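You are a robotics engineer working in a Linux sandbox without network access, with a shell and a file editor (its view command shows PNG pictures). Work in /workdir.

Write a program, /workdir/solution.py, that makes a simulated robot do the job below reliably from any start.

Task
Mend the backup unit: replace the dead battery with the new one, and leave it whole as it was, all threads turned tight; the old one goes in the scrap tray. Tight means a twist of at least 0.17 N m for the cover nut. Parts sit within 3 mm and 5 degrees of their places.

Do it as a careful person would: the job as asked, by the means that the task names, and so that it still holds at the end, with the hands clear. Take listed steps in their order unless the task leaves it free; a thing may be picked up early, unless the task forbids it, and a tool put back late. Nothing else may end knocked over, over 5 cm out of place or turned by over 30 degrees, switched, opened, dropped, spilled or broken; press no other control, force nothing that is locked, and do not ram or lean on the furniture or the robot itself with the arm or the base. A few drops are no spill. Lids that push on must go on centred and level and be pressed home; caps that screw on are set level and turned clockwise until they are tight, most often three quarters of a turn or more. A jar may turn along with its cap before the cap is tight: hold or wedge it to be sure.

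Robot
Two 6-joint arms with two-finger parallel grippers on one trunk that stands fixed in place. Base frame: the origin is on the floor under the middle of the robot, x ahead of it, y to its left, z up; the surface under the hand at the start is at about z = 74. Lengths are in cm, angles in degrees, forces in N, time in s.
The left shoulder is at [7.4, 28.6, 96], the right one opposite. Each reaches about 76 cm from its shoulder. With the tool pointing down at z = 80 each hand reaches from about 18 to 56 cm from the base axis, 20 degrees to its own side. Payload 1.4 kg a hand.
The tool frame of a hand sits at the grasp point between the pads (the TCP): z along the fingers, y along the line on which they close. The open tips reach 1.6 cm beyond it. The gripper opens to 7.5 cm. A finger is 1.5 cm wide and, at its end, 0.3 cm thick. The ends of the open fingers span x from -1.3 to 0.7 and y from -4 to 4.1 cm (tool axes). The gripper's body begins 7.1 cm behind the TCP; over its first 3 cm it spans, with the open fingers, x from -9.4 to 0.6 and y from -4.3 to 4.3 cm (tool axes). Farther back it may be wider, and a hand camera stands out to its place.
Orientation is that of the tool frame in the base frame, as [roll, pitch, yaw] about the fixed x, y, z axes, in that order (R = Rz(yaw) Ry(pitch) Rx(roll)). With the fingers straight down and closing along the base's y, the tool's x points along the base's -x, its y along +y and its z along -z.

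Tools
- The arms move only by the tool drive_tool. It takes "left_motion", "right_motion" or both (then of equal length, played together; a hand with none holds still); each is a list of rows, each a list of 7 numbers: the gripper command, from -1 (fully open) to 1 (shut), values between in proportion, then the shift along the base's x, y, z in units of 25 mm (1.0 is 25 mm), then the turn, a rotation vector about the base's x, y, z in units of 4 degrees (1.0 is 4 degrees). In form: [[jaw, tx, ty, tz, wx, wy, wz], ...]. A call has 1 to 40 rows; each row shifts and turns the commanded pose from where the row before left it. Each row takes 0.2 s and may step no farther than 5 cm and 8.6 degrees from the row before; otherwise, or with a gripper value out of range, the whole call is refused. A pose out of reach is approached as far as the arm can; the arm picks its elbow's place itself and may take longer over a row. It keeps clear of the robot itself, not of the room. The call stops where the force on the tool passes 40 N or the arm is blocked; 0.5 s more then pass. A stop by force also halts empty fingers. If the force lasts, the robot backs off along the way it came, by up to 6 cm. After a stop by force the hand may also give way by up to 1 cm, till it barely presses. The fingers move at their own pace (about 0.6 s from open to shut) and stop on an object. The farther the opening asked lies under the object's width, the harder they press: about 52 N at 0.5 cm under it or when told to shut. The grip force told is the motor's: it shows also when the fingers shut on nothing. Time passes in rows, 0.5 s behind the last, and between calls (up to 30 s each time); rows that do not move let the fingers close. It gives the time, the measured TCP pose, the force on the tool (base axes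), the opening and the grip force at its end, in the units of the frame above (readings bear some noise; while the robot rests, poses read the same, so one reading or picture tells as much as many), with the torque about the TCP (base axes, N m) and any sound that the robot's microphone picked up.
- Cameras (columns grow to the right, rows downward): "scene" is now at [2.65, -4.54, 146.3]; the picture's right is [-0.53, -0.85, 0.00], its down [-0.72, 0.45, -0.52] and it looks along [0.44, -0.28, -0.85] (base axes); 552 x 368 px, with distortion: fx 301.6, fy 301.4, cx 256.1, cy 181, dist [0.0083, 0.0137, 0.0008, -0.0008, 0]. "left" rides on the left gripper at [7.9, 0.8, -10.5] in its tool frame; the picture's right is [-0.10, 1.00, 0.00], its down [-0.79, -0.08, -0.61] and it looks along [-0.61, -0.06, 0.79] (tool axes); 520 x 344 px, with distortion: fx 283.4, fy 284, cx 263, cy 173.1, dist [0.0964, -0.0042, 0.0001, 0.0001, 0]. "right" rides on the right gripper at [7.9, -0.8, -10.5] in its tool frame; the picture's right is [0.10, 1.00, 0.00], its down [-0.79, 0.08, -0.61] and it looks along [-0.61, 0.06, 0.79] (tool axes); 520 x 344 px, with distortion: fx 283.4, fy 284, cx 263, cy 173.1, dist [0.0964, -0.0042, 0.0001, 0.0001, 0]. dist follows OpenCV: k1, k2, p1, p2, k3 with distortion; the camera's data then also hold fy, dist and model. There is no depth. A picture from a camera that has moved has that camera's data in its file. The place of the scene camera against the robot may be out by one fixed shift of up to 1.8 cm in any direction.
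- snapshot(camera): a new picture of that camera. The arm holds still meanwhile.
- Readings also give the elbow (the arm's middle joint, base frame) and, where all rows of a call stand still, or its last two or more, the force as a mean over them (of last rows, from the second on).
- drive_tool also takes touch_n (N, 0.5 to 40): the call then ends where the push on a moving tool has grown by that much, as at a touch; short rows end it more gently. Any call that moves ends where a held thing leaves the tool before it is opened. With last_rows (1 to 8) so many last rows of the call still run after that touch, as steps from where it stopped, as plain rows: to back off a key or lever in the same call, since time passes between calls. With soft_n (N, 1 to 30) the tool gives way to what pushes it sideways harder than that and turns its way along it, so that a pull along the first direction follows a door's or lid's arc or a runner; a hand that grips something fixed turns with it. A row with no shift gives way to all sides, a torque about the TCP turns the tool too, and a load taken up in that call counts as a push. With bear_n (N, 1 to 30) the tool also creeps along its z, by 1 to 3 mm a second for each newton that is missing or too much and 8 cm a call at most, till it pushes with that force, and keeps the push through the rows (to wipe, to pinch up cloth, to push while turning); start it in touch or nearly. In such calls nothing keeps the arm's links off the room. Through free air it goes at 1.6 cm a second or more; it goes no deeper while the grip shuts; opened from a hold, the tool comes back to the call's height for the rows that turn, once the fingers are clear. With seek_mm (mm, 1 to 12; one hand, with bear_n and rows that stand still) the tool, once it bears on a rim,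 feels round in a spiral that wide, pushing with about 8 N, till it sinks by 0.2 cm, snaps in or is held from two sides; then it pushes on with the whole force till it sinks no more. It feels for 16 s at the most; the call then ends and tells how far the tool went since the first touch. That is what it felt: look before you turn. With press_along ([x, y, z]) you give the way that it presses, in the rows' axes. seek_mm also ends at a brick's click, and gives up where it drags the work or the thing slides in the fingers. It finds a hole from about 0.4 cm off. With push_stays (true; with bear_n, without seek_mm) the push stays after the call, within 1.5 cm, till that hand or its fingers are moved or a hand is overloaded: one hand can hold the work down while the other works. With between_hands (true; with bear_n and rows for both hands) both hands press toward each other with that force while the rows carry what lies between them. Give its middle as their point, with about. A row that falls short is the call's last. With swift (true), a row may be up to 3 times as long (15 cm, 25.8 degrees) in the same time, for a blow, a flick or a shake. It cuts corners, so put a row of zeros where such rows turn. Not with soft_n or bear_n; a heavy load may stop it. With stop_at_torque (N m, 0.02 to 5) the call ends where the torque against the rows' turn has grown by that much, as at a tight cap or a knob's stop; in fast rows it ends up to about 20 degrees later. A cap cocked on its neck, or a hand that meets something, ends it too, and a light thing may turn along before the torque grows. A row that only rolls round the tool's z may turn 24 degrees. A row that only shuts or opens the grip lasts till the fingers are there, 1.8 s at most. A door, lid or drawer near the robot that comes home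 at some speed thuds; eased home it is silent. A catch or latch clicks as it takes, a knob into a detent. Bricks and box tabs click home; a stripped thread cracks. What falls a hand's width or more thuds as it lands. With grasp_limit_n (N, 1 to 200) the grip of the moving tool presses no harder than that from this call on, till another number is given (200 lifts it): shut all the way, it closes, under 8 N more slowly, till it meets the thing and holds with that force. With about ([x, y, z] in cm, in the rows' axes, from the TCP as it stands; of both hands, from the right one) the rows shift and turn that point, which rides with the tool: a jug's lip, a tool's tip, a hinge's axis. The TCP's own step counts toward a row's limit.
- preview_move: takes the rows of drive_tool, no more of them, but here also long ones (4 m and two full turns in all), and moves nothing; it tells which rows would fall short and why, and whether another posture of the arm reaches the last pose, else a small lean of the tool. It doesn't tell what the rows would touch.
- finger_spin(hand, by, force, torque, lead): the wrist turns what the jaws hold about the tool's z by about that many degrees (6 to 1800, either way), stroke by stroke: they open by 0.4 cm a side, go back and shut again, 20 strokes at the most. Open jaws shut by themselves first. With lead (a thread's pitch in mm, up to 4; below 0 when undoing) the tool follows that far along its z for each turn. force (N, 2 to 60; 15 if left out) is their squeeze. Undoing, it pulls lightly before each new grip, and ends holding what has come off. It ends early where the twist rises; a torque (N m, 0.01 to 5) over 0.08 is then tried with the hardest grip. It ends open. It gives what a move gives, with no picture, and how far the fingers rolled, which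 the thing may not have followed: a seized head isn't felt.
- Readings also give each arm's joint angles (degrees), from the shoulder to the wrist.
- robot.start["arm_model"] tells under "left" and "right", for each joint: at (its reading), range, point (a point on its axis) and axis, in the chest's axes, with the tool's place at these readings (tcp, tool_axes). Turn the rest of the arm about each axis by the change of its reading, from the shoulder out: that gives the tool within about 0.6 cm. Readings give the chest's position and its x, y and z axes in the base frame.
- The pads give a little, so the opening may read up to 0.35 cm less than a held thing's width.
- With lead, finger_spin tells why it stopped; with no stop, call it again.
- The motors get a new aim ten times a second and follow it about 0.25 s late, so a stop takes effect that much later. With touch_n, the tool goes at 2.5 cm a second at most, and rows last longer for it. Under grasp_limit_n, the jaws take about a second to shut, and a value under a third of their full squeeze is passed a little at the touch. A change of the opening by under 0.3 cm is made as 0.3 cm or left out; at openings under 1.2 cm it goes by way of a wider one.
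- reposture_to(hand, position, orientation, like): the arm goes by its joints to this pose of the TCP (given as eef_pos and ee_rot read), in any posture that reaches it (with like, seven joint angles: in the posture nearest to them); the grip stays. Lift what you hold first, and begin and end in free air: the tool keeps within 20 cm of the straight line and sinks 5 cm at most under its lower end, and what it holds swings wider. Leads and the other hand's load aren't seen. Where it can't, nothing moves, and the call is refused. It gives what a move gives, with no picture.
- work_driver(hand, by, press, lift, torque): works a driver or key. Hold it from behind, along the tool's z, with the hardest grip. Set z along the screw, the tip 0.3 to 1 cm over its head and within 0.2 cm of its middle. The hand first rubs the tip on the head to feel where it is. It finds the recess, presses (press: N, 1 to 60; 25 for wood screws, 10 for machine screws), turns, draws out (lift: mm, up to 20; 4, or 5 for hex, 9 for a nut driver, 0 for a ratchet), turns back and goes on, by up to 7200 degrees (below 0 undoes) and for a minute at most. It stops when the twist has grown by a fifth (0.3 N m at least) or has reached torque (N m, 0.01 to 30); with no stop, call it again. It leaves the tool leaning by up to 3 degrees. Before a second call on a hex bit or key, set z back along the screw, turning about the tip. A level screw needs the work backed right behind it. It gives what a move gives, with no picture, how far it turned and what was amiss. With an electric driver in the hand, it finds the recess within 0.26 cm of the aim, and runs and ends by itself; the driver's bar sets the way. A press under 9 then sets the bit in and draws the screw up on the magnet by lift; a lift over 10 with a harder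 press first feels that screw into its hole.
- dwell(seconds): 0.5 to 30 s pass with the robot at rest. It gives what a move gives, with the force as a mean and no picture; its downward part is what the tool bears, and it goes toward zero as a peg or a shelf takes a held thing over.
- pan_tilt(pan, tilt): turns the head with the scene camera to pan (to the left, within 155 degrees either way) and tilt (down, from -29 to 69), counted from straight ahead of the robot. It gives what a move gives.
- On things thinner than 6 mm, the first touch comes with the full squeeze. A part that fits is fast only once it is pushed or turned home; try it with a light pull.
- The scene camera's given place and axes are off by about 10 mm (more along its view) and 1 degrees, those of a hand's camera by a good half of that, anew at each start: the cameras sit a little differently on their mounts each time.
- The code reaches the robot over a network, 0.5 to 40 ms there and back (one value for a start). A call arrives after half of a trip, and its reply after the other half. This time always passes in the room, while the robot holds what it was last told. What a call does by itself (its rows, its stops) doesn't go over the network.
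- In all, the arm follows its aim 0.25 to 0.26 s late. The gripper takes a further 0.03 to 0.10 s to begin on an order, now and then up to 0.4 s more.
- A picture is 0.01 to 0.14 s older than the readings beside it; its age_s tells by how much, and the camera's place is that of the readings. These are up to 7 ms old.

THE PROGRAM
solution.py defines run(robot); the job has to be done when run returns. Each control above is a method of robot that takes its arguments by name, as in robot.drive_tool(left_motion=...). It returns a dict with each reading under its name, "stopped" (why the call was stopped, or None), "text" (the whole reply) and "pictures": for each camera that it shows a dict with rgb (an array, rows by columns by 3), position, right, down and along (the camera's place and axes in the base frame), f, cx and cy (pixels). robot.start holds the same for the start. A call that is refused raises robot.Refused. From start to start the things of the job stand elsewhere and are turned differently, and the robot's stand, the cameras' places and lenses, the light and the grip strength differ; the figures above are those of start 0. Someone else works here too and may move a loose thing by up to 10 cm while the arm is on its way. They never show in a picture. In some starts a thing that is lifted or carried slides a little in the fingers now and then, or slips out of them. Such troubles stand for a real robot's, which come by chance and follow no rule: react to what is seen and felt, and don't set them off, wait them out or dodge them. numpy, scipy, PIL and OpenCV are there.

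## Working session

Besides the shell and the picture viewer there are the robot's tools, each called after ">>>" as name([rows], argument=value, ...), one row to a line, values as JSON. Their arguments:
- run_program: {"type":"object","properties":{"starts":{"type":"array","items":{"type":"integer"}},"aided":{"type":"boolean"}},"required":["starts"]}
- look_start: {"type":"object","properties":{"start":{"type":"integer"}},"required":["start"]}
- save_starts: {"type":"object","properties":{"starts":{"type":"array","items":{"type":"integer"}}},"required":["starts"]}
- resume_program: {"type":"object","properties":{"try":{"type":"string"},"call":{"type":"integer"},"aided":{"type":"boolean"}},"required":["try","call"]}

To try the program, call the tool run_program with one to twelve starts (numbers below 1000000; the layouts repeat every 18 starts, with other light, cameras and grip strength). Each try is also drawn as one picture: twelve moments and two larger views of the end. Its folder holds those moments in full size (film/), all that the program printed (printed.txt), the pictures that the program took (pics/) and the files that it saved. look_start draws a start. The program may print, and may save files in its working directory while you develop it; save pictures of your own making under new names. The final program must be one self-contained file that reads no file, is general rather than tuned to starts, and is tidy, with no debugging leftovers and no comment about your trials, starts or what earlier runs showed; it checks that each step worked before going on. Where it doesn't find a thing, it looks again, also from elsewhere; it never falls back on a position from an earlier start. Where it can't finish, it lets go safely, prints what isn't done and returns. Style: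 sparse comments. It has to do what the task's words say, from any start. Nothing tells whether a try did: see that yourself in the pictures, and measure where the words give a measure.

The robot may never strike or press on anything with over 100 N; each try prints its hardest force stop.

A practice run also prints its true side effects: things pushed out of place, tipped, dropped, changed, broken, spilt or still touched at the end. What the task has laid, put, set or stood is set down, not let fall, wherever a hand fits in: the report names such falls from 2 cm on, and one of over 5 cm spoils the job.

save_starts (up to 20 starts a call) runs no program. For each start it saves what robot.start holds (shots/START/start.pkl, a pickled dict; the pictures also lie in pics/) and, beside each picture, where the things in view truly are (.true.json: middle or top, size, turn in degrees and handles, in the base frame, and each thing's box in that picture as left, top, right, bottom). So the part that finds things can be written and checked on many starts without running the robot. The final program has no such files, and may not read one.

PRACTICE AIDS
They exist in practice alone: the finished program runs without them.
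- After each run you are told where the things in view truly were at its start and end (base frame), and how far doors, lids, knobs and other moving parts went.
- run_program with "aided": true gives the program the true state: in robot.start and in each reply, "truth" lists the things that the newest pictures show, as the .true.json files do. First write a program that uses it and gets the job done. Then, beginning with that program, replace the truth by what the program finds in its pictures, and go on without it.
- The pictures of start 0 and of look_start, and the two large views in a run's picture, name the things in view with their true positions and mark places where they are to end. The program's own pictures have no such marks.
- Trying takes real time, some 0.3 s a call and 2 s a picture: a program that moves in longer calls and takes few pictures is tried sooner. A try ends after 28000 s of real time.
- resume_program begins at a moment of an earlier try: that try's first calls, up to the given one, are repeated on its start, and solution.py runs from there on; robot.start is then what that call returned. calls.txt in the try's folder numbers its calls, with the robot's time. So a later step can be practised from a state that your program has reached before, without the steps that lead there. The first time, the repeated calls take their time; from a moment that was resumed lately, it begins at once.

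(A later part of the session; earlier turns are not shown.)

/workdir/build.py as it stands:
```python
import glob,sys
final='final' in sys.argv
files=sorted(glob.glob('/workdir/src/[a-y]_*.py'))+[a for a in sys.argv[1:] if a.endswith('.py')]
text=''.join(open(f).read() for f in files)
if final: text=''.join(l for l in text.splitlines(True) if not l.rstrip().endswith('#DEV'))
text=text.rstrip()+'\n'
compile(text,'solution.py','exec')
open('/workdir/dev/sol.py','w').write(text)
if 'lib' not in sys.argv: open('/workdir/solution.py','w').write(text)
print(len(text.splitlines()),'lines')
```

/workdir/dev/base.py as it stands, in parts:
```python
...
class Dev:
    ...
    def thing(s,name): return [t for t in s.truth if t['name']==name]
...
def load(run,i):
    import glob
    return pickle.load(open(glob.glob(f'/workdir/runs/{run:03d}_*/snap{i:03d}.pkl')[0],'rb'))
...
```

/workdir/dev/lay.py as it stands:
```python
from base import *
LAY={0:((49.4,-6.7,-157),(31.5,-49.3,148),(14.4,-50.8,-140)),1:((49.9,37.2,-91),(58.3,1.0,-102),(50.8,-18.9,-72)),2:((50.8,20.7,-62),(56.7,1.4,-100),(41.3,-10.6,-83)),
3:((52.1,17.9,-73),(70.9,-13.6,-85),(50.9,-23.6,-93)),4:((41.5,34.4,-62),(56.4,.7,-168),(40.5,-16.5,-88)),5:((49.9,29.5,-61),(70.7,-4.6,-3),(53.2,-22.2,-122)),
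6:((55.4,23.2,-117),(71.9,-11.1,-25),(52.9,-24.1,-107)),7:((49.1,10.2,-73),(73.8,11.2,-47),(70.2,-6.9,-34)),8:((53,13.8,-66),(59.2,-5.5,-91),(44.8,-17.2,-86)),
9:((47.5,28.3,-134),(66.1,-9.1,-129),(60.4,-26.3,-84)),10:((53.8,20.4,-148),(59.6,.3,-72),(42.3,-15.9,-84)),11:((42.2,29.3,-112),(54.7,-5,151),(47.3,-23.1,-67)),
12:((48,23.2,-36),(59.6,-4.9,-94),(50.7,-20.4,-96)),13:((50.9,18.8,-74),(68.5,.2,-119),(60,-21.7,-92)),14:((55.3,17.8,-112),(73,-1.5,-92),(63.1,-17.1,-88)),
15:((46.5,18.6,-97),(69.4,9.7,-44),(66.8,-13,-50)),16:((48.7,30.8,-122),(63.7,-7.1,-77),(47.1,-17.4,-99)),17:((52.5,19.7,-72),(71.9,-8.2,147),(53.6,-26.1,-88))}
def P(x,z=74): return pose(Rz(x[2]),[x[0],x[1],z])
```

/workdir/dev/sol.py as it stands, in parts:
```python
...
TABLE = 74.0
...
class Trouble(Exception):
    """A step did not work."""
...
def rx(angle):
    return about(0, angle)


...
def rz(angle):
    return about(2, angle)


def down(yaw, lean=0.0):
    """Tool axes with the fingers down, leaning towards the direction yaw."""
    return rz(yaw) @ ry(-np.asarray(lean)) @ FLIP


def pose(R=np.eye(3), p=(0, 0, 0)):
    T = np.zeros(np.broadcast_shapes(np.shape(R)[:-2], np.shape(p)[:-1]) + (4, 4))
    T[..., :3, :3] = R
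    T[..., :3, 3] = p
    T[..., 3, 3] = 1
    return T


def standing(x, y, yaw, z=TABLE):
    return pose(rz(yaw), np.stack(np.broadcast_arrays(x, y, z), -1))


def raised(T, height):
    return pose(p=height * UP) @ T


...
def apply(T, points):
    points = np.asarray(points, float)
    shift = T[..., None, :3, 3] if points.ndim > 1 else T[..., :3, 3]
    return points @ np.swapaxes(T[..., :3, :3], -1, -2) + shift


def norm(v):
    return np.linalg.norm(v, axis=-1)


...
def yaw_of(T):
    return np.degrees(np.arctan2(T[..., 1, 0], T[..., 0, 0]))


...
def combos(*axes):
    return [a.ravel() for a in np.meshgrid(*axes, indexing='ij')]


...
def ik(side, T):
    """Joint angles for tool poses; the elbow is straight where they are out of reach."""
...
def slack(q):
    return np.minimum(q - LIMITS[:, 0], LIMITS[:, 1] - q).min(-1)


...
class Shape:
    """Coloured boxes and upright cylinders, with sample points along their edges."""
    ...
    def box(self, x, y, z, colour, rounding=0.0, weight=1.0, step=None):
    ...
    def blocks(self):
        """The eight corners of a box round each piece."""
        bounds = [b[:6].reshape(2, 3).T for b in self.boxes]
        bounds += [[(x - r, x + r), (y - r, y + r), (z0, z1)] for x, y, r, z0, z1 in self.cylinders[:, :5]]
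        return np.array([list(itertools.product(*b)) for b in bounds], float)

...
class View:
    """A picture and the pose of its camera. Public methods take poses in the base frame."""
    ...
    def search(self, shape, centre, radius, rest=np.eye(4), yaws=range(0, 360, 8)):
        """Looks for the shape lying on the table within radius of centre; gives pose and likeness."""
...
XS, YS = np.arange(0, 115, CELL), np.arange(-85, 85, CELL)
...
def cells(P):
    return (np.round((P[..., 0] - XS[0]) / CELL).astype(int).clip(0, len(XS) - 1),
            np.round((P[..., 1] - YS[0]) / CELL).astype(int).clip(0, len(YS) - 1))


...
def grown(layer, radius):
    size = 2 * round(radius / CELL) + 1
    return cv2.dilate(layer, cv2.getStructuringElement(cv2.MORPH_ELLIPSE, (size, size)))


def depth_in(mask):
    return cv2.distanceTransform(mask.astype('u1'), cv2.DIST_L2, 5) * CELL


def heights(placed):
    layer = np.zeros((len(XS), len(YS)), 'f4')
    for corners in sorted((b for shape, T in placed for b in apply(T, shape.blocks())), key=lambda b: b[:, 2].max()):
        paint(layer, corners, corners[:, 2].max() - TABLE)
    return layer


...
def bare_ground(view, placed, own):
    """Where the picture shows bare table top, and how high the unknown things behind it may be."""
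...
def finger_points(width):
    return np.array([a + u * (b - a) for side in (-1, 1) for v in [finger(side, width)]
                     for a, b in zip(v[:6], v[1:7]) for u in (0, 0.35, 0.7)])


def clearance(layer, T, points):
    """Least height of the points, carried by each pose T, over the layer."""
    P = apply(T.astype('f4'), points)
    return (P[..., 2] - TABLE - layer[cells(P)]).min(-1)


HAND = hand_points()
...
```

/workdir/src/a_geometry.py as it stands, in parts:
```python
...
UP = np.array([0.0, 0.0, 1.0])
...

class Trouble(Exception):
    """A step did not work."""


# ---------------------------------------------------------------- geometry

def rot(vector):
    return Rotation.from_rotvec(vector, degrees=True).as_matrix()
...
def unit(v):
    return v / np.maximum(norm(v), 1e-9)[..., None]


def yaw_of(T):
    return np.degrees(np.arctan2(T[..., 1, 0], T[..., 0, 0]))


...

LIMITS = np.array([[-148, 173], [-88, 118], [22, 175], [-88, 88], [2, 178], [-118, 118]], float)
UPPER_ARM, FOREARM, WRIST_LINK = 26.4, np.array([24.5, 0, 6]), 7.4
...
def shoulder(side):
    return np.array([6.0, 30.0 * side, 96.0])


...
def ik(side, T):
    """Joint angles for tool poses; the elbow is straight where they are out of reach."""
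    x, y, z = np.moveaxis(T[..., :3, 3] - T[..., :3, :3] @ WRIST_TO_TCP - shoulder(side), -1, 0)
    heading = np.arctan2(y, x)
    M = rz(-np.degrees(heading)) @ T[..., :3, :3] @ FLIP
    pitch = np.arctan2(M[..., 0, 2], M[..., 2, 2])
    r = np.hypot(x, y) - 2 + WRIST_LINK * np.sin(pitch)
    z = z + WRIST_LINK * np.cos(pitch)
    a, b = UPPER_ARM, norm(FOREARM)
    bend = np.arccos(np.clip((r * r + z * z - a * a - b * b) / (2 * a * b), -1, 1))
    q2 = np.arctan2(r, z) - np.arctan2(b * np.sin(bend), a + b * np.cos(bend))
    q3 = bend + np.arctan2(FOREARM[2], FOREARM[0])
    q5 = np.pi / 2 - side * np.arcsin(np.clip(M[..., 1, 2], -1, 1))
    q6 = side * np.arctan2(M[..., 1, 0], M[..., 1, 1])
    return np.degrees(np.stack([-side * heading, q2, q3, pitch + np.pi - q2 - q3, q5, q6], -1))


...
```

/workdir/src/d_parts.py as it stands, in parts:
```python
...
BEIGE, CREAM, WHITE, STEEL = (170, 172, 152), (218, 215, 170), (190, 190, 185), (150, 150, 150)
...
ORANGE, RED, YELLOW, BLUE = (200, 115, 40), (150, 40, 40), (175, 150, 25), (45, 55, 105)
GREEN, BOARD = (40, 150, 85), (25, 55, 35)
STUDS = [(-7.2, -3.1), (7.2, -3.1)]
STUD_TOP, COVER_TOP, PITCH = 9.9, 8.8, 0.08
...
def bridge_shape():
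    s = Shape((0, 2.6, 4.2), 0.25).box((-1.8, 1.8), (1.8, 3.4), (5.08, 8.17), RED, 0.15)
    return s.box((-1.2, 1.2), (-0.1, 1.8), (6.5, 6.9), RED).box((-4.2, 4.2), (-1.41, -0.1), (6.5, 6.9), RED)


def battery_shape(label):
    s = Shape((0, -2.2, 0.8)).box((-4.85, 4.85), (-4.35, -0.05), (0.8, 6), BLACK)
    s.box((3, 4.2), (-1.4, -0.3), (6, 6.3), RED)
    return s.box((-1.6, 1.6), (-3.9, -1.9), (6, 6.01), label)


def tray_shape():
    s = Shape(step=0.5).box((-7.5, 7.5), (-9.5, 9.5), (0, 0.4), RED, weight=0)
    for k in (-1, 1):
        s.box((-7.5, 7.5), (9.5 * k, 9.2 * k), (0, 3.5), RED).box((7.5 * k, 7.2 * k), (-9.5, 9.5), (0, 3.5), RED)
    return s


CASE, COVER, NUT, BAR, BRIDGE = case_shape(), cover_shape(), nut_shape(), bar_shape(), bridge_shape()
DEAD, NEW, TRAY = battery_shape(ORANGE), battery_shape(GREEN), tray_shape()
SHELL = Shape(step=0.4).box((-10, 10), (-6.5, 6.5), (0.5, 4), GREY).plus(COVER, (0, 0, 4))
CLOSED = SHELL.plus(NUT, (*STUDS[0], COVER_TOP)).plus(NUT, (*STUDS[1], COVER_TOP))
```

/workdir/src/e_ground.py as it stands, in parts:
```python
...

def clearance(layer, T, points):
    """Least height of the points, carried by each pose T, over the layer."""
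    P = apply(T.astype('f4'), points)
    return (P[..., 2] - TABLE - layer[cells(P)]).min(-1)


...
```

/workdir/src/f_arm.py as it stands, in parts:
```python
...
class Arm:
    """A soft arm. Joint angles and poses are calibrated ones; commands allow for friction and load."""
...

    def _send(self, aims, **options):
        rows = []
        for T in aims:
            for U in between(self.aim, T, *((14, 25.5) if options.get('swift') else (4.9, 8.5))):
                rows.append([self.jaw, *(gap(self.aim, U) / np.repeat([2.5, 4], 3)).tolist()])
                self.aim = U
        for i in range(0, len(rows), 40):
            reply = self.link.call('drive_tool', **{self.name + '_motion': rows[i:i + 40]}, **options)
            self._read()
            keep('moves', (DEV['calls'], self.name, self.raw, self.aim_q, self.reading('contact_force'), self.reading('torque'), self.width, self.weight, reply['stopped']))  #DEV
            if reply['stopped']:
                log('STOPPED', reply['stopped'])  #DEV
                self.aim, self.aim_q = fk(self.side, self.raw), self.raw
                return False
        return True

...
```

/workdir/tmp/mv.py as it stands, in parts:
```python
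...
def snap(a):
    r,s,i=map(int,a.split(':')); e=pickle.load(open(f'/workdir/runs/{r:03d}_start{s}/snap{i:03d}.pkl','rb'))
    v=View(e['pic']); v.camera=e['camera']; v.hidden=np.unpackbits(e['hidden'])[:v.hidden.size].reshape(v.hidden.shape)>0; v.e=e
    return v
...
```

View /workdir/tmp/a.png

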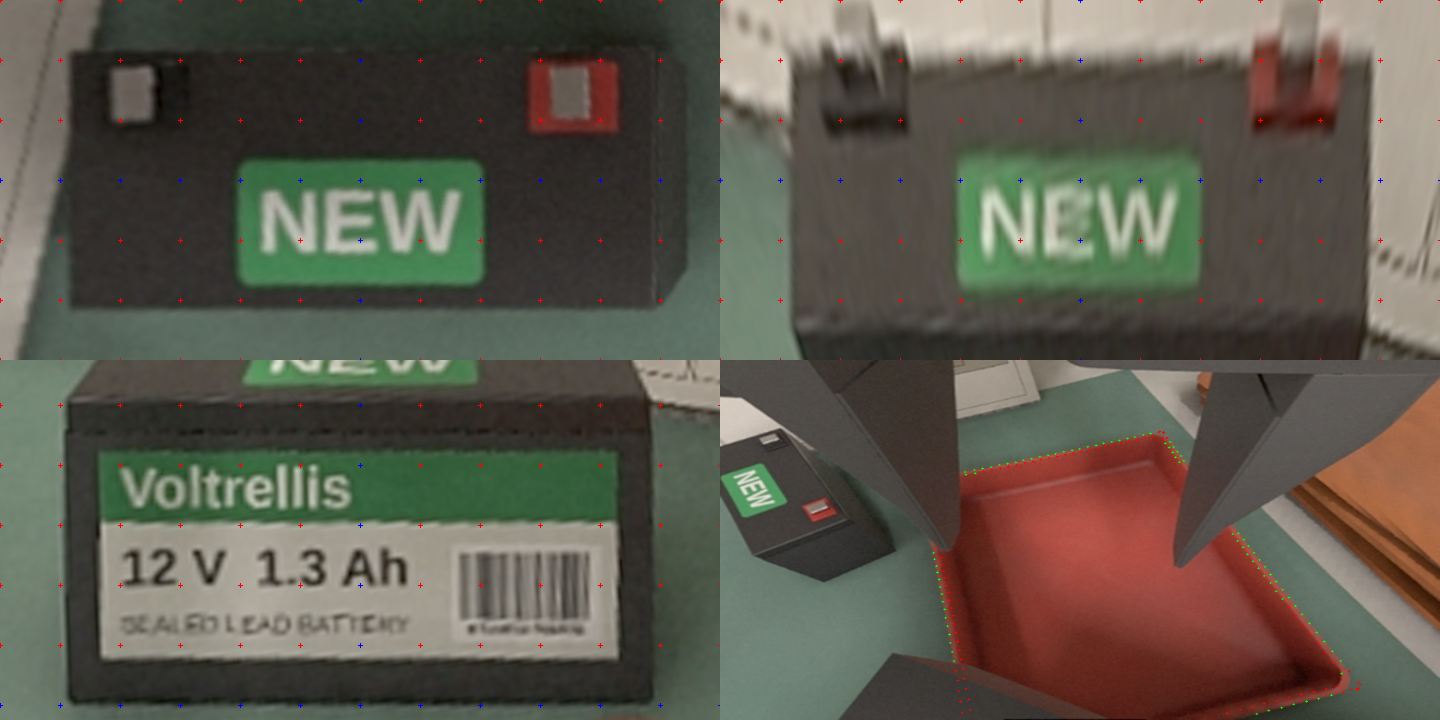

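```bash
cd /workdir && python - <<'E'
s=open('src/d_parts.py').read()
i=s.index('def battery_shape'); j=s.index('def tray_shape')
s=s[:i]+'''def battery_shape(label, half_width):
    s = Shape().box((-4.85, 4.85), (-2.15, 2.15), (0, 5.2), CASING)
    s.box((-half_width, half_width), (-1.73, 0.33), (5.2, 5.21), label)
    s.box((2.85, 4.3), (0.8, 2), (5.2, 5.3), RED)
    for x in (-3.57, 3.57):
        s.box((x - 0.32, x + 0.32), (1, 1.9), (5.54, 5.58), STEEL, weight=0.5)
    s.box((-4.32, 4.32), (-2.16, -2.15), (0.77, 3.07), WHITE)
    return s.box((-4.32, 4.32), (-2.16, -2.15), (3.07, 4.24), GREEN)


'''+s[j:]
s=s.replace("GREEN, BOARD = (40, 150, 85), (25, 55, 35)","GREEN, BOARD, CASING = (60, 140, 80), (25, 55, 35), (44, 44, 44)")
s=s.replace("battery_shape(ORANGE), battery_shape(GREEN)","battery_shape(ORANGE, 1.6), battery_shape(GREEN, 2.05)")
s=s.replace("""    return s.box((-1.2, 1.2), (-0.1, 1.8), (6.5, 6.9), RED).box((-4.2, 4.2), (-1.41, -0.1), (6.5, 6.9), RED)""",
"""    s.box((-1.2, 1.2), (2.5, 2.7), (4.2, 5.08), YELLOW, weight=0)
    return s.box((-1.2, 1.2), (-0.1, 1.8), (6.5, 6.9), RED).box((-4.2, 4.2), (-1.41, -0.1), (6.5, 6.9), RED)""")
s+='''class Grip:
    """The tool's pose on a part as it is taken and as it is then held; they differ for a skew grip."""

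    def __init__(self, point, yaw, lean, width, cost=0.0, skew=0.0):
        self.taken, self.held = pose(down(yaw + skew, lean), point), pose(down(yaw, lean), point)
        self.width, self.opening, self.skew = width, 7.5 if skew else min(width + 2.2, 7.5), skew
        self.cost = cost + abs(lean - 8) / 25


class Thing:
    def __init__(self, name, shape, weight=0.0, seat=(0, 0, 0), grips=(), lift=0.0, entry=0.0, rest=np.eye(4)):
        self.name, self.shape, self.weight, self.grips = name, shape, weight, list(grips)
        self.seat, self.rest = pose(p=seat), rest  # its pose in the unit, and when lying on a table
        self.lift, self.entry = lift, entry  # heights over the seat: clear of its guides, meeting them
        self.T, self.inside, self.plan = None, False, None


def make_nut(name, stud):
    grips = [Grip((0, 0, 2.05), 0, lean, 2.3) for lean in (0, 8, 15, 22, 30, 38)]
    return Thing(name, NUT, 0.1, (*stud, COVER_TOP), grips, lift=3.5, entry=STUD_TOP - COVER_TOP)


def make_cover():
    leans = range(-8, 41, 8)
    grips = [Grip((0, 0, 6.75), yaw, lean, 1.55) for yaw in (0, 180) for lean in leans]
    grips += [Grip((0, 0, 6.6), yaw, lean, 6.3, cost=2) for yaw in (90, 270) for lean in leans]
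    return Thing('cover', COVER, 2.0, (0, 0, 4), grips, lift=7, entry=1.4)


def make_bar():
    leans = range(-8, 41, 8)
    grips = [Grip((0, 0, 2.6), yaw, lean, 1.35) for yaw in (0, 180) for lean in leans]
    grips += [Grip((0, 0, 2.5), yaw, lean, 5.6, cost=2) for yaw in (90, 270) for lean in leans]
    return Thing('clamp bar', BAR, 0.3, (0, -3.1, 6), grips, lift=5.2, entry=STUD_TOP - 6)


def make_bridge():
    grips = [Grip((0, 0, 3.6), yaw, lean, 3.55) for yaw in (90, 270) for lean in range(-24, 41, 8)]
    return Thing('contact bridge', BRIDGE, 0.3, (0, 2.6, 4.2), grips, lift=3.5, entry=0.8,
                 rest=pose(rx(30), (0, 0, 0.05)))


def make_battery(name, shape):
    grips = [Grip((x, 0, 4.4), yaw, lean, 4.3, abs(x) / 2 + (6 + abs(skew) / 5 if skew else 0), skew)
             for x in (-3, -1.5, 0, 1.5, 3) for yaw in (0, 180) for lean in (-8, 0, 10, 20, 30, 40, 48, 55, 60)
             for skew in (0, -12, 12, -22, 22, -30, 30, -38, 38) if not skew or lean > 30]
    return Thing(name, shape, 5.5, (0, -2.2, 0.8), grips, lift=6, entry=2.1)


'''
open('src/d_parts.py','w').write(s)
E
cat > src/g_plan.py <<'E'
# ---------------------------------------------------------------- planning

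class Leg:
    """One carry: which arm takes the thing how, and where it puts it."""

    def __init__(self, arm, grip, start, target, final, cost):
        self.arm, self.grip, self.start, self.target, self.final, self.cost = arm, grip, start, target, final, cost


class Terrain:
    """What a hand that moves one thing has to keep clear of, and where the thing may be put."""

    def __init__(self, bare, clutter, placed, claims=()):
        built = heights(placed)
        layer = np.maximum(built, clutter)
        self.wide, self.tight = grown(layer, 1.5), grown(layer, 0.5)
        self.bare = bare & (built == 0)
        self.ceiling = np.full(layer.shape, 50, 'f4')
        for P in claims:
            np.minimum.at(self.ceiling, cells(P), P[:, 2] - TABLE)
        self.ceiling = -grown(-self.ceiling, 2.5)

    def effort(self, arm, T, opening, lift, inside=False):
        """The cost of each tool pose T; infinite where it or the lift from it is out of reach or blocked."""
        room = np.minimum(arm.room(T), arm.room(raised(T, lift)))
        cost = np.where(room > 3, 25 / np.maximum(room, 3), np.inf)
        k = np.flatnonzero(room > 3)
        clear = clearance(self.wide, T[k], HAND)
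        cost[k] += np.where(clear > 0.9, 1 / np.maximum(clear, 0.9), np.inf)
        if not inside:
            cost[k[clearance(self.tight, T[k], finger_points(opening + 1)) < 0.1]] = np.inf
        return cost

    def spots(self, thing):
        """Poses in which the thing can lie on bare table, and their costs."""
        corners = apply(thing.rest, thing.shape.blocks().reshape(-1, 3))
        low, high = corners.min(0), corners.max(0)
        x, y = combos(*(np.linspace(a, b, int((b - a) / 2) + 2) for a, b in zip(low[:2], high[:2])))
        margin = depth_in(self.bare & (self.ceiling > high[2] + 1))
        i, j = 3 * np.array(np.nonzero(margin[:156:3, ::3] > 1.8))
        k, yaw = combos(np.arange(len(i)), np.arange(0, 360, 15))
        T = standing(XS[i[k]], YS[j[k]], yaw)
        least = margin[cells(apply(T.astype('f4'), np.c_[x, y, 0 * x]))].min(1)
        return T[least > 1.8] @ thing.rest, 6 / least[least > 1.8].clip(0, 6)


def tray_spots(tray):
    x, y, yaw = combos(np.arange(-4, 4.1), np.arange(-6, 6.1), np.arange(0, 360, 10))
    T = standing(x, y, yaw, 0.4)
    margin = ([7.2, 9.2] - np.abs(apply(T, DEAD.blocks()[0])[..., :2])).min((1, 2))
    return tray @ T[margin > 1], 4 / margin[margin > 1]


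def plan_route(arms, terrain, thing, goals, goal_costs, seated, relay=True, held=None):
    """The cheapest carries that bring the thing to one of the goals, by way of the table if need be.

    With held = (arm, grip) the thing is in that hand already."""
    def efforts(way, places, inside):
        arm, grip = way
        return terrain.effort(arm, places @ grip.held, grip.opening, thing.lift if inside else 4, inside)

    def legs_to(ends, ways, table):
        """For each way of holding: the cost of the best end, and which that is."""
        costs = [ends + table(way) for way in ways]
        return np.array([c.min(initial=np.inf) for c in costs]), [c.argmin() if len(c) else 0 for c in costs]

    if held:
        first, first_cost = [held], np.zeros(1)
    else:
        first = [(arm, grip) for arm in arms for grip in thing.grips if not (grip.skew and thing.inside)]
        first_cost = np.array([g.cost + terrain.effort(a, (thing.T @ g.taken)[None], g.opening,
                                                       thing.lift if thing.inside else 4, thing.inside)[0]
                               for a, g in first])
        keep_ = np.argsort(first_cost)[:min(60, np.isfinite(first_cost).sum())]
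        first, first_cost = [first[i] for i in keep_], first_cost[keep_]
    if not first:
        return []
    cost, end = legs_to(goal_costs, first, lambda way: efforts(way, goals, seated))
    cost += first_cost + [np.inf if grip.skew and seated else 0 for _, grip in first]
    i = cost.argmin()
    best = [Leg(*first[i], thing.T, goals[end[i]], True, cost[i])] if np.isfinite(cost[i]) else []
    if not relay or cost[i] < 9:
        return best
    spots, spot_costs = terrain.spots(thing)
    spots, spot_costs = spots[::1 + len(spots) // 6000 | 1], spot_costs[::1 + len(spots) // 6000 | 1]
    if not len(spots):
        return best
    ways = [(arm, grip) for arm in arms for grip in thing.grips if not grip.skew]
    table = np.array([efforts(way, spots, False) for way in ways])
    first_table = np.array([efforts(way, spots, False) for way in first])
    extra = np.array([grip.cost + 3 for _, grip in ways])
    onward, end = legs_to(goal_costs, ways, lambda way: efforts(way, goals, seated))
    stages = [(onward + extra, goals[end])]
    for _ in range(2):
        total = table + stages[0][0][:, None]
        value = total.min(0) + spot_costs
        cost = first_table + first_cost[:, None] + value
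        i, spot = np.unravel_index(cost.argmin(), cost.shape)
        if cost[i, spot] < (best[0].cost if best else np.inf):
            best = [Leg(*first[i], thing.T, spots[spot], False, cost[i, spot])]
            for way_costs, targets in stages:
                w = np.argmin(table[:, norm((spots - best[-1].target).reshape(-1, 16)).argmin()] + way_costs)
                best.append(Leg(*ways[w], best[-1].target, targets[w], targets is stages[-1][1], way_costs[w]))
        stages.insert(0, ((table + value).min(1) + extra, spots[(table + value).argmin(1)]))
    return best


class Stroke:
    """How an arm works a nut: its grip, and the tool's yaws at either end of a stroke."""

    def __init__(self, arm, grip, low, high, cost):
        self.arm, self.grip, self.low, self.high, self.cost = arm, grip, low, high, cost

    def tool(self, nut_pose, yaw):
        return nut_pose @ pose(rz(yaw)) @ self.grip.held


def plan_stroke(arms, terrain, nut, seat):
    found, yaws = [], np.arange(-360, 360, 5)
    for arm, grip in itertools.product(arms, nut.grips):
        T = seat @ pose(rz(yaws)) @ grip.held
        good = np.isfinite(terrain.effort(arm, T, grip.opening, nut.lift, True)) & (arm.room(T) > 8)
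        runs = np.split(np.arange(len(yaws)), np.flatnonzero(~good))
        run = max((r[good[r]] for r in runs), key=len)
        if len(run) > 8:
            trim = max(0, len(run) - 43) // 2
            low, high = yaws[run[trim]], yaws[run[-1 - trim]]
            lean = np.degrees(np.arccos(-grip.held[2, 2]))
            found.append(Stroke(arm, grip, low, high, 600 / (high - low) + abs(lean - 15) / 20))
    if not found:
        raise Trouble(f'no arm can turn the {nut.name}')
    return min(found, key=lambda s: s.cost)


E
python - <<'E'
s=open('/workdir/src/f_arm.py').read()
s=s.replace('''    def _send(self''','''    def room(self, T):
        return slack(ik(self.side, T) - self.offset)

    def _send(self''')
open('/workdir/src/f_arm.py','w').write(s)
E
cat > tmp/t6.py <<'E'
from mv import *
from lay import LAY
class A:
    def __init__(s,n): s.name=n; s.side=1 if n=='left' else -1; s.offset=np.zeros(6)
    room=Arm.room
arms=[A('left'),A('right')]
def view(st):
    if st in (0,1,3,6,7,9,13,16): return snap(f'20:{st}:3')
    if st in (2,5,8,10,11,14,15,17): return View(pickle.load(open(f'/workdir/runs/006_start{st}/snap005.pkl','rb'))['pic'])
def fmt(route):
    o=[]
    for l in route:
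        g=l.grip; o.append('%s x%.1f lean%.0f sk%d ->(%.0f,%.0f,%.0f) c%.1f'%(l.arm.name[0],g.held[0,3],np.degrees(np.arccos(-g.held[2,2]))*np.sign(-g.held[2,0]-1e-9),g.skew,*l.target[:2,3],yaw_of(l.target),l.cost))
    return ' ; '.join(o) or 'NONE'
for st in map(int,sys.argv[1:]):
    v=view(st); U,N,Tr=(standing(*p) for p in LAY[st])
    T,s=v.search(CLOSED,U[:2,3],5); v.camera[:3,3]-=T[:3,3]-U[:3,3]
    bare,cl=bare_ground(v,[(CLOSED,U),(NEW,N),(TRAY,Tr)],[np.array([[x,s*y,z] for x in (14,34) for y in (38,47) for z in (101,125)],float) for s in (1,-1)])
    t=time.time(); print('==',st)
    ter=Terrain(bare,cl,[(SHELL,U),(NEW,N),(TRAY,Tr)])
    print(' nuts',[(k.arm.name,round(np.degrees(np.arccos(-k.grip.held[2,2]))),int(k.high-k.low)) for n in (make_nut('a',STUDS[0]),make_nut('b',STUDS[1])) for k in [plan_stroke(arms,ter,n,U@n.seat)]])
    ter=Terrain(bare,cl,[(CASE,U),(NEW,N),(TRAY,Tr)])
    for th in (make_cover(),make_bar(),make_bridge()):
        th.T=U@th.seat; th.inside=True; print(' ',th.name,fmt(plan_route(arms,ter,th,*ter.spots(th),False,False)))
    th=make_battery('d',DEAD); th.T=U@th.seat; th.inside=True; print('  dead',fmt(plan_route(arms,ter,th,*tray_spots(Tr),False)))
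    ter=Terrain(bare,cl,[(CASE,U),(TRAY,Tr)])
    th=make_battery('n',NEW); th.T=N; print('  new',fmt(plan_route(arms,ter,th,(U@th.seat)[None],np.zeros(1),True)),'t%.0f'%(time.time()-t))
E
python build.py lib; cd tmp; python t6.py 0 1 2 3 5 6 7 8 9 10 11 13 14 15 16 17
```

```text
998 lines
== 0
 nuts [('right', 38, 115), ('right', 15, 210)]
  cover r x0.0 lean24 sk0 ->(36,-31,-120) c3.1
  clamp bar r x0.0 lean24 sk0 ->(50,-30,180) c2.8
  contact bridge r x0.0 lean8 sk0 ->(58,-28,-90) c3.4
  dead r x0.0 lean10 sk0 ->(14,-51,130) c3.3
  new r x0.0 lean20 sk0 ->(49,-5,-157) c2.0 t2
== 1
 nuts [('left', 15, 210), ('left', 15, 215)]
  cover l x0.0 lean16 sk0 ->(44,11,90) c3.9
  clamp bar l x0.0 lean8 sk0 ->(39,16,105) c2.7
  contact bridge l x0.0 lean8 sk0 ->(45,-4,-150) c2.6
  dead l x-1.5 lean48 sk0 ->(47,-20,118) c7.3
  new r x3.0 lean40 sk0 ->(44,11,-165) c10.6 ; l x0.0 lean10 sk0 ->(48,37,-91) c4.2 t4
== 2
 nuts [('left', 15, 210), ('left', 15, 205)]
  cover l x0.0 lean40 sk0 ->(66,40,30) c4.0
  clamp bar l x0.0 lean16 sk0 ->(44,38,15) c2.7
  contact bridge l x0.0 lean16 sk0 ->(63,40,-75) c2.8
  dead l x0.0 lean30 sk0 ->(41,-11,-3) c3.3
  new r x0.0 lean40 sk0 ->(38,12,-90) c10.0 ; l x0.0 lean10 sk0 ->(49,20,-62) c4.1 t3
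== 3
 nuts [('left', 15, 210), ('left', 8, 210)]
  cover l x0.0 lean32 sk0 ->(57,40,0) c4.4
  clamp bar l x0.0 lean24 sk0 ->(56,36,15) c3.0
  contact bridge l x0.0 lean16 sk0 ->(63,40,-75) c2.9
  dead l x0.0 lean30 sk0 ->(51,-4,-15) c9.5 ; r x0.0 lean20 sk0 ->(51,-24,-3) c5.0
  new NONE t3
== 5
 nuts [('left', 15, 215), ('left', 15, 210)]
  cover l x0.0 lean32 sk0 ->(57,8,15) c3.9
  clamp bar l x0.0 lean16 sk0 ->(50,5,-60) c3.0
  contact bridge l x0.0 lean8 sk0 ->(52,5,-105) c2.6
  dead l x0.0 lean30 sk0 ->(51,-2,-15) c9.5 ; r x0.0 lean30 sk0 ->(53,-22,-32) c5.4
  new r x-3.0 lean55 sk0 ->(52,10,15) c11.6 ; l x0.0 lean20 sk0 ->(48,28,-61) c4.3 t4
== 6
 nuts [('left', 15, 175), ('left', 15, 215)]
  cover l x0.0 lean40 sk0 ->(56,0,165) c5.4
  clamp bar l x0.0 lean24 sk0 ->(57,41,165) c3.4
  contact bridge l x0.0 lean16 sk0 ->(54,0,-120) c3.3
  dead l x0.0 lean30 sk0 ->(52,0,180) c9.7 ; r x0.0 lean30 sk0 ->(53,-24,163) c5.3
  new r x-3.0 lean60 sk0 ->(50,5,60) c15.3 ; l x0.0 lean10 sk0 ->(53,24,-117) c4.5 t5
== 7
 nuts [('left', 15, 215), ('left', 15, 160)]
  cover l x0.0 lean24 sk0 ->(45,41,15) c3.1
  clamp bar l x0.0 lean16 sk0 ->(42,41,15) c2.7
  contact bridge l x0.0 lean16 sk0 ->(58,44,-60) c2.9
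  dead r x-1.5 lean48 sk0 ->(67,-7,-144) c9.6
  new l x-3.0 lean60 sk0 ->(54,41,45) c13.0 ; l x0.0 lean20 sk0 ->(47,10,-73) c4.3 t5
== 8
 nuts [('left', 15, 215), ('left', 30, 140)]
  cover l x0.0 lean24 sk0 ->(46,38,0) c3.2
  clamp bar l x0.0 lean16 sk0 ->(44,34,0) c2.8
  contact bridge l x0.0 lean16 sk0 ->(58,44,-60) c3.2
  dead l x0.0 lean40 sk0 ->(44,-17,-26) c4.4
  new r x-1.5 lean55 sk0 ->(39,6,-90) c11.9 ; l x0.0 lean20 sk0 ->(51,13,-66) c4.3 t4
== 9
 nuts [('left', 15, 215), ('left', 15, 215)]
  cover l x0.0 lean24 sk0 ->(51,5,180) c3.3
  clamp bar l x0.0 lean16 sk0 ->(50,8,165) c2.7
  contact bridge l x0.0 lean8 sk0 ->(50,0,-120) c2.4
  dead l x0.0 lean20 sk0 ->(46,0,165) c8.9 ; r x0.0 lean30 sk0 ->(60,-26,-174) c5.5
  new r x3.0 lean40 sk0 ->(46,2,165) c10.7 ; l x0.0 lean20 sk0 ->(46,30,-134) c4.2 t5
== 10
 nuts [('left', 30, 150), ('left', 15, 215)]
  cover l x0.0 lean24 sk0 ->(45,40,180) c3.8
  clamp bar l x0.0 lean16 sk0 ->(44,34,-165) c2.8
  contact bridge l x0.0 lean16 sk0 ->(52,41,-45) c3.1
  dead l x0.0 lean30 sk0 ->(38,-16,96) c4.2
  new l x-1.5 lean40 sk0 ->(39,32,-75) c12.0 ; l x0.0 lean10 sk0 ->(53,22,-148) c4.3 t3
== 11
 nuts [('left', 15, 215), ('left', 15, 210)]
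  cover l x0.0 lean8 sk0 ->(38,2,90) c3.1
  clamp bar l x0.0 lean8 sk0 ->(33,6,90) c2.4
  contact bridge l x0.0 lean8 sk0 ->(54,10,-105) c2.3
  dead l x-1.5 lean48 sk0 ->(43,-24,113) c8.5
  new l x0.0 lean40 sk0 ->(40,30,-112) c3.0 t1
== 13
 nuts [('left', 15, 215), ('left', 15, 210)]
  cover l x0.0 lean40 sk0 ->(64,41,45) c4.4
  clamp bar l x0.0 lean16 sk0 ->(54,38,15) c2.9
  contact bridge l x0.0 lean16 sk0 ->(52,-4,-105) c2.8
  dead l x0.0 lean30 sk0 ->(51,0,15) c9.7 ; r x0.0 lean30 sk0 ->(60,-22,-2) c5.5
  new r x0.0 lean55 sk-22 ->(46,-6,-90) c22.9 ; l x0.0 lean30 sk0 ->(49,18,-74) c4.6 t4
== 14
 nuts [('left', 8, 210), ('left', 15, 210)]
  cover l x0.0 lean40 sk0 ->(68,40,-60) c6.8
  clamp bar l x0.0 lean24 sk0 ->(58,36,180) c3.9
  contact bridge l x0.0 lean24 sk0 ->(63,41,-60) c3.5
  dead l x0.0 lean40 sk0 ->(56,-1,180) c11.6 ; r x0.0 lean40 sk0 ->(63,-17,-178) c5.9
  new NONE t2
== 15
 nuts [('left', 15, 215), ('left', 15, 210)]
  cover l x0.0 lean8 sk0 ->(36,38,45) c3.9
  clamp bar l x0.0 lean8 sk0 ->(38,36,15) c2.6
  contact bridge l x0.0 lean8 sk0 ->(40,46,-15) c2.6
  dead r x-1.5 lean48 sk0 ->(65,-13,-140) c6.2
  new l x0.0 lean55 sk0 ->(38,41,75) c10.1 ; l x0.0 lean10 sk0 ->(44,19,-97) c4.1 t3
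== 16
 nuts [('left', 15, 215), ('left', 15, 215)]
  cover l x0.0 lean24 sk0 ->(54,8,-165) c3.4
  clamp bar l x0.0 lean8 sk0 ->(44,6,90) c2.7
  contact bridge l x0.0 lean8 sk0 ->(50,0,-120) c2.5
  dead l x0.0 lean40 sk0 ->(46,-17,141) c4.6
  new l x0.0 lean60 sk12 ->(51,6,45) c22.4 ; l x0.0 lean10 sk0 ->(47,32,-122) c4.0 t3
== 17
 nuts [('left', 15, 215), ('left', 15, 190)]
  cover l x0.0 lean32 sk0 ->(57,42,0) c3.6
  clamp bar l x0.0 lean16 sk0 ->(52,40,30) c3.0
  contact bridge l x0.0 lean16 sk0 ->(58,44,-60) c2.9
  dead l x0.0 lean30 sk0 ->(52,-1,0) c9.6 ; r x0.0 lean30 sk0 ->(54,-26,2) c5.3
  new r x0.0 lean60 sk30 ->(48,-1,-75) c24.9 ; l x0.0 lean20 sk0 ->(50,19,-72) c4.4 t4
```

```bash
cd /workdir && python - <<'E'
s=open('src/a_geometry.py').read()
s=s.replace('''"""Joint angles for tool poses; the elbow is straight where they are out of reach."""''','''"""Joint angles for tool poses; the elbow comes out overstretched where they are out of reach."""''')
s=s.replace('''    bend = np.arccos(np.clip((r * r + z * z - a * a - b * b) / (2 * a * b), -1, 1))
''','''    c = (r * r + z * z - a * a - b * b) / (2 * a * b)
    bend = np.arccos(np.clip(c, -1, 1))
''').replace("q3 = bend + np.arctan2(FOREARM[2], FOREARM[0])","q3 = bend + np.arctan2(FOREARM[2], FOREARM[0]) - np.maximum(c - 1, 0)")
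s=s.replace('''def yaw_of(T):
    return np.degrees(np.arctan2(T[..., 1, 0], T[..., 0, 0]))
''','''def bearing(v):
    return np.degrees(np.arctan2(v[..., 1], v[..., 0]))


def yaw_of(T):
    return bearing(T[..., :2, 0])


def levelled(T):
    return standing(T[0, 3], T[1, 3], yaw_of(T))
''')
s=s.replace('''class Trouble(Exception):
    """A step did not work."""
''','''class Trouble(Exception):
    """A step did not work."""


class Elsewhere(Trouble):
    """A thing is not where it was thought to be."""
''')
s=s.replace("[-88, 88], [2, 178]","[-87, 87], [2, 178]")
open('src/a_geometry.py','w').write(s)

s=open('src/d_parts.py').read()
i=s.index('class Grip:')
s=s[:i]+'''class Grip:
    """The tool's pose on a part."""

    def __init__(self, point, yaw, lean, width, cost=0.0):
        self.T, self.lean = pose(down(yaw, lean), point), lean
        self.width, self.opening = width, min(width + 2.2, 7.5)
        self.cost = cost + abs(lean - 8) / 25


class Thing:
    def __init__(self, name, shape, weight=0.0, seat=(0, 0, 0), grips=(), lift=0.0, entry=0.0, rest=np.eye(4)):
        self.name, self.shape, self.weight, self.grips = name, shape, weight, list(grips)
        self.seat, self.rest = pose(p=seat), rest  # its pose in the unit, and when lying on a table
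        self.lift, self.entry = lift, entry  # heights over the seat: clear of its guides, meeting them
        self.T, self.inside, self.route = None, len(self.grips) > 0, []


def make_nut(name, stud):
    grips = [Grip((0, 0, 2.05), 0, lean, 2.3) for lean in (0, 8, 15, 22, 30, 38)]
    return Thing(name, NUT, 0.1, (*stud, COVER_TOP), grips, lift=3.5, entry=STUD_TOP - COVER_TOP)


def make_cover():
    leans = range(-8, 41, 8)
    grips = [Grip((0, 0, 6.75), yaw, lean, 1.55) for yaw in (0, 180) for lean in leans]
    grips += [Grip((0, 0, 6.6), yaw, lean, 6.3, cost=2) for yaw in (90, 270) for lean in leans]
    return Thing('cover', COVER, 2.0, (0, 0, 4), grips, lift=7, entry=1.4)


def make_bar():
    leans = range(-8, 41, 8)
    grips = [Grip((0, 0, 2.6), yaw, lean, 1.35) for yaw in (0, 180) for lean in leans]
    grips += [Grip((0, 0, 2.5), yaw, lean, 5.6, cost=2) for yaw in (90, 270) for lean in leans]
    return Thing('clamp bar', BAR, 0.3, (0, -3.1, 6), grips, lift=5.2, entry=STUD_TOP - 6)


def make_bridge():
    grips = [Grip((0, 0, 3.6), yaw, lean, 3.55) for yaw in (90, 270) for lean in range(-24, 41, 8)]
    return Thing('contact bridge', BRIDGE, 0.3, (0, 2.6, 4.2), grips, lift=3.5, entry=0.8,
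                 rest=pose(rx(30), (0, 0, 0.05)))


def make_battery(name, shape):
    grips = [Grip((x, 0, 4.4), yaw, lean, 4.3, abs(x) / 2)
             for x in (-3, -1.5, 0, 1.5, 3) for yaw in (0, 180) for lean in (-8, 0, 10, 20, 30, 40, 48, 55, 60)]
    return Thing(name, shape, 5.5, (0, -2.2, 0.8), grips, lift=6, entry=2.1)


'''
open('src/d_parts.py','w').write(s)

s=open('src/g_plan.py').read()
s=s.replace('.held[','.T[').replace('grip.held','grip.T')
s=s.replace('''            lean = np.degrees(np.arccos(-grip.T[2, 2]))
''','').replace('abs(lean - 15)','abs(grip.lean - 15)')
s=s.replace('''        self.arm, self.grip, self.start, self.target, self.final, self.cost = arm, grip, start, target, final, cost
''','''        self.arm, self.grip, self.start, self.target, self.final, self.cost = arm, grip, start, target, final, cost

    def claim(self, thing):
        """Points that the hand and the thing take up at either end."""
        corners = thing.shape.blocks().reshape(-1, 3)
        floor = np.transpose(combos(*np.linspace(corners.min(0), corners.max(0), 7).T[:2], [0]))
        points = np.vstack([apply(self.grip.T, hand_with_fingers(self.grip.opening)), floor])
        return np.vstack([apply(self.start, points), apply(self.target, points)])
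''')
i=s.index('def plan_route'); j=s.index('class Stroke')
s=s[:i]+'''def plan_route(arms, terrain, thing, goals, goal_costs, seated, relay=True, held=None):
    """The cheapest carries that bring the thing to one of the goals, by way of the table if need be.

    With held = (arm, grip) the thing is in that hand already."""
    def efforts(ways, places, inside):
        return np.array([terrain.effort(arm, places @ grip.T, grip.opening, thing.lift if inside else HOVER, inside)
                         for arm, grip in ways])

    ways = [(arm, grip) for arm in arms for grip in thing.grips]
    extra = np.array([grip.cost for _, grip in ways])
    first, first_cost = ([held], np.zeros(1)) if held else (ways, efforts(ways, thing.T[None], thing.inside)[:, 0] + extra)
    first, first_cost = list(itertools.compress(first, first_cost < np.inf)), first_cost[first_cost < np.inf, None]
    if not first or not len(goals):
        return []
    cost = first_cost + efforts(first, goals, seated) + goal_costs
    i, goal = np.unravel_index(cost.argmin(), cost.shape)
    best, least = [Leg(*first[i], thing.T, goals[goal], True, cost[i, goal])], cost[i, goal]
    if relay and least > 7:
        spots, spot_costs = terrain.spots(thing)
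        if len(spots):
            table, first_table = efforts(ways, spots, False), efforts(first, spots, False)
            ends, onward, stages = goals, efforts(ways, goals, seated) + goal_costs, []
            for _ in range(2):
                total = table + (onward.min(1) + extra + 3)[:, None]
                stages.insert(0, (total.argmin(0), onward.argmin(1), ends))
                value = total.min(0) + spot_costs
                cost = first_cost + first_table + value
                i, spot = np.unravel_index(cost.argmin(), cost.shape)
                if cost[i, spot] < least:
                    least = cost[i, spot]
                    best = [Leg(*first[i], thing.T, spots[spot], False, least)]
                    for way_at, end_of, places in stages:
                        way = way_at[spot]
                        spot = end_of[way]
                        best.append(Leg(*ways[way], best[-1].target, places[spot], places is goals, least))
                ends, onward = spots, table + value
    return best if least < np.inf else []


def dragged(T, point, move):
    """Where standing poses T get to when that point of each is dragged by move."""
    for _ in range(8):
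        r = (T[:, :3, :3] @ point)[:, :2]
        arm = np.c_[-r[:, 1], r[:, 0]]
        turn = (arm * move).sum(1) / 8 / (8 + (r * r).sum(1))
        x, y = (T[:, :2, 3] + move / 8 - turn[:, None] * arm).T
        T = standing(x, y, yaw_of(T) + np.degrees(turn))
    return T


def plan_drag(arms, terrain, without, battery):
    """A sweep of the shut fingers against one corner that brings a battery better within reach."""
    def ease(T):
        rooms = np.array([a.room(T @ g.T) - 2 * g.cost for a in arms for g in battery.grips if g.lean > 35])
        return rooms.max(0).clip(-99, 16)

    best, least = None, -ease(battery.T[None])[0] - 0.5
    margin = depth_in(without.bare)
    for arm, corner in itertools.product(arms, DEAD.blocks()[0, ::2]):
        place = apply(battery.T, corner)
        turn, lean, roll, z, side, length = combos(np.arange(-50, 51, 10), (40, 50, 56, 62, 68, 74), (-90, -45, 0, 45, 90),
                                                   (3.6, 4.4), (-1, 1), (3, 4.5, 6))
        yaw = bearing(place - shoulder(arm.side)) + turn
        R, ahead, across = down(yaw, lean) @ rz(roll), rz(yaw)[:, :, 0], side[:, None] * rz(yaw)[:, :, 1]
        flank = (apply(pose(R), [[0.6, 0.6, 0], [0.6, -0.6, 0], [-1.7, 0, 0]]) * across[:, None]).sum(2).max(1)
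        start = pose(R, place + z[:, None] * UP + 0.2 * ahead - (flank[:, None] + 1.3) * across)
        move = length[:, None] * unit(across - 0.4 * ahead)
        end = pose(p=1.3 * across + move) @ start
        cost = terrain.effort(arm, start, 0, HOVER) + without.effort(arm, end, 0, HOVER) + 9 * (flank > 1.1)
        k = np.flatnonzero(cost < np.inf)
        if not len(k):
            continue
        cost = cost[k] + without.effort(arm, pose(R[k], (start + end)[k, :3, 3] / 2), 0, HOVER)
        after = dragged(np.repeat(battery.T[None], len(k), 0), corner, move[k, :2])
        cost = 0.2 * cost - ease(after) + 99 * (margin[cells(apply(after, DEAD.blocks()[0]))].min(1) < 0.7)
        if cost.min() < least + 2:
            i = cost.argmin()
            best, least = (arm, start[k[i]], end[k[i]], after[i]), cost[i] - 2
    return best


'''+s[j:]
s=s.replace("class Leg:","HOVER = 4.0\n\n\nclass Leg:")
open('src/g_plan.py','w').write(s)
s=open('src/e_ground.py').read()
s=s.replace('''def clearance(''','''def hand_with_fingers(width):
    return np.vstack([HAND, finger_points(width)])


def clearance(''')
open('src/e_ground.py','w').write(s)

s=open('tmp/t6.py').read()
s=s.replace("g.held[0,3],np.degrees(np.arccos(-g.held[2,2]))*np.sign(-g.held[2,0]-1e-9),g.skew","g.T[0,3],g.lean").replace(" sk%d","")
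i=s.index("    ter=Terrain(bare,cl,[(SHELL")
s=s[:i]+'''    th=make_battery('n',NEW); th.T=N; th.inside=False
    for k in range(5):
        r=plan_route(arms,Terrain(bare,cl,[(CASE,U),(TRAY,Tr)]),th,(U@th.seat)[None],np.zeros(1),True)
        print('  new',fmt(r),'t%.0f'%(time.time()-t), r and r[0].arm.room(th.T@r[0].grip.T).round())
        if r: break
        d=plan_drag(arms,Terrain(bare,cl,[(CLOSED,U),(TRAY,Tr),(NEW,th.T)]),Terrain(bare,cl,[(CLOSED,U),(TRAY,Tr)]),th)
        if d is None: print('  no drag'); break
        a,A_,B_,th.T=d; print('  drag',a.name,A_[:3,3],B_[:3,3],ik(a.side,A_).round(),'->',th.T[:2,3],yaw_of(th.T).round())
'''
open('tmp/t6.py','w').write(s)
E
python build.py lib; cd tmp; python t6.py 3 6 7 13 14 16 17
```

```text
1050 lines
== 3
  new NONE t0 []
  drag right [ 70.02 -20.33  78.4 ] [ 65.56 -14.65  78.4 ] [ 2. 71. 51. 20. 78. 76.] -> [ 70.22 -11.95] -133.0
  new NONE t0 []
  drag right [ 68.33 -19.1   78.4 ] [ 67.11 -11.99  78.4 ] [ 10.  60.  74.  -3. 104.  57.] -> [71.52 -8.06] -170.0
  new r x0.0 lean55 ->(46,-7,-90) c12.3 ; l x0.0 lean30 ->(50,17,-73) c12.3 t5 20.0
== 6
  new r x-3.0 lean60 ->(46,6,105) c14.8 ; l x0.0 lean20 ->(53,24,-117) c14.8 t3 16.0
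== 7
  new l x-3.0 lean60 ->(51,46,-15) c13.0 ; l x0.0 lean20 ->(47,10,-73) c13.0 t5 20.0
== 13
  new NONE t0 []
  drag right [68.67 -7.15 78.4 ] [65.07 -0.88 78.4 ] [19. 66. 66. -9. 96. 49.] -> [68.56  3.77] -159.0
  new r x3.0 lean55 ->(46,-6,-90) c12.9 ; l x0.0 lean30 ->(49,18,-74) c12.9 t4 28.0
== 14
  new NONE t0 []
  drag left [71.85  6.31 78.4 ] [68.22  0.07 78.4 ] [ 26.  82.  36.  13. 100. -81.] -> [72.79 -3.57] -44.0
  new NONE t0 []
  drag right [67.11  0.33 78.4 ] [67.94 -6.84 78.4 ] [ 30.  76.  42.  12.  94. -42.] -> [73.02 -5.16] 4.0
  new NONE t1 []
  no drag
== 16
  new NONE t0 []
  drag right [ 62.8  -14.46  78.4 ] [60.89 -7.5  78.4 ] [ 15.  54.  79.   8. 101.  59.] -> [64.54 -2.79] -111.0
  new NONE t1 []
  drag right [60.73 -8.69 78.4 ] [59.72 -3.06 78.4 ] [ 23.  55.  78.  11. 108.  68.] -> [64.98 -1.3 ] -147.0
  new r x3.0 lean40 ->(48,6,-165) c10.6 ; l x0.0 lean20 ->(47,32,-122) c10.6 t6 30.0
== 17
  new NONE t0 []
  drag right [68.78 -1.86 78.4 ] [68.59 -6.09 78.4 ] [ 31.  76.  52.  -3. 105. -79.] -> [72.75 -9.98] 166.0
  new r x3.0 lean55 ->(48,-7,-90) c13.9 ; l x0.0 lean30 ->(50,19,-72) c13.9 t5 17.0
```

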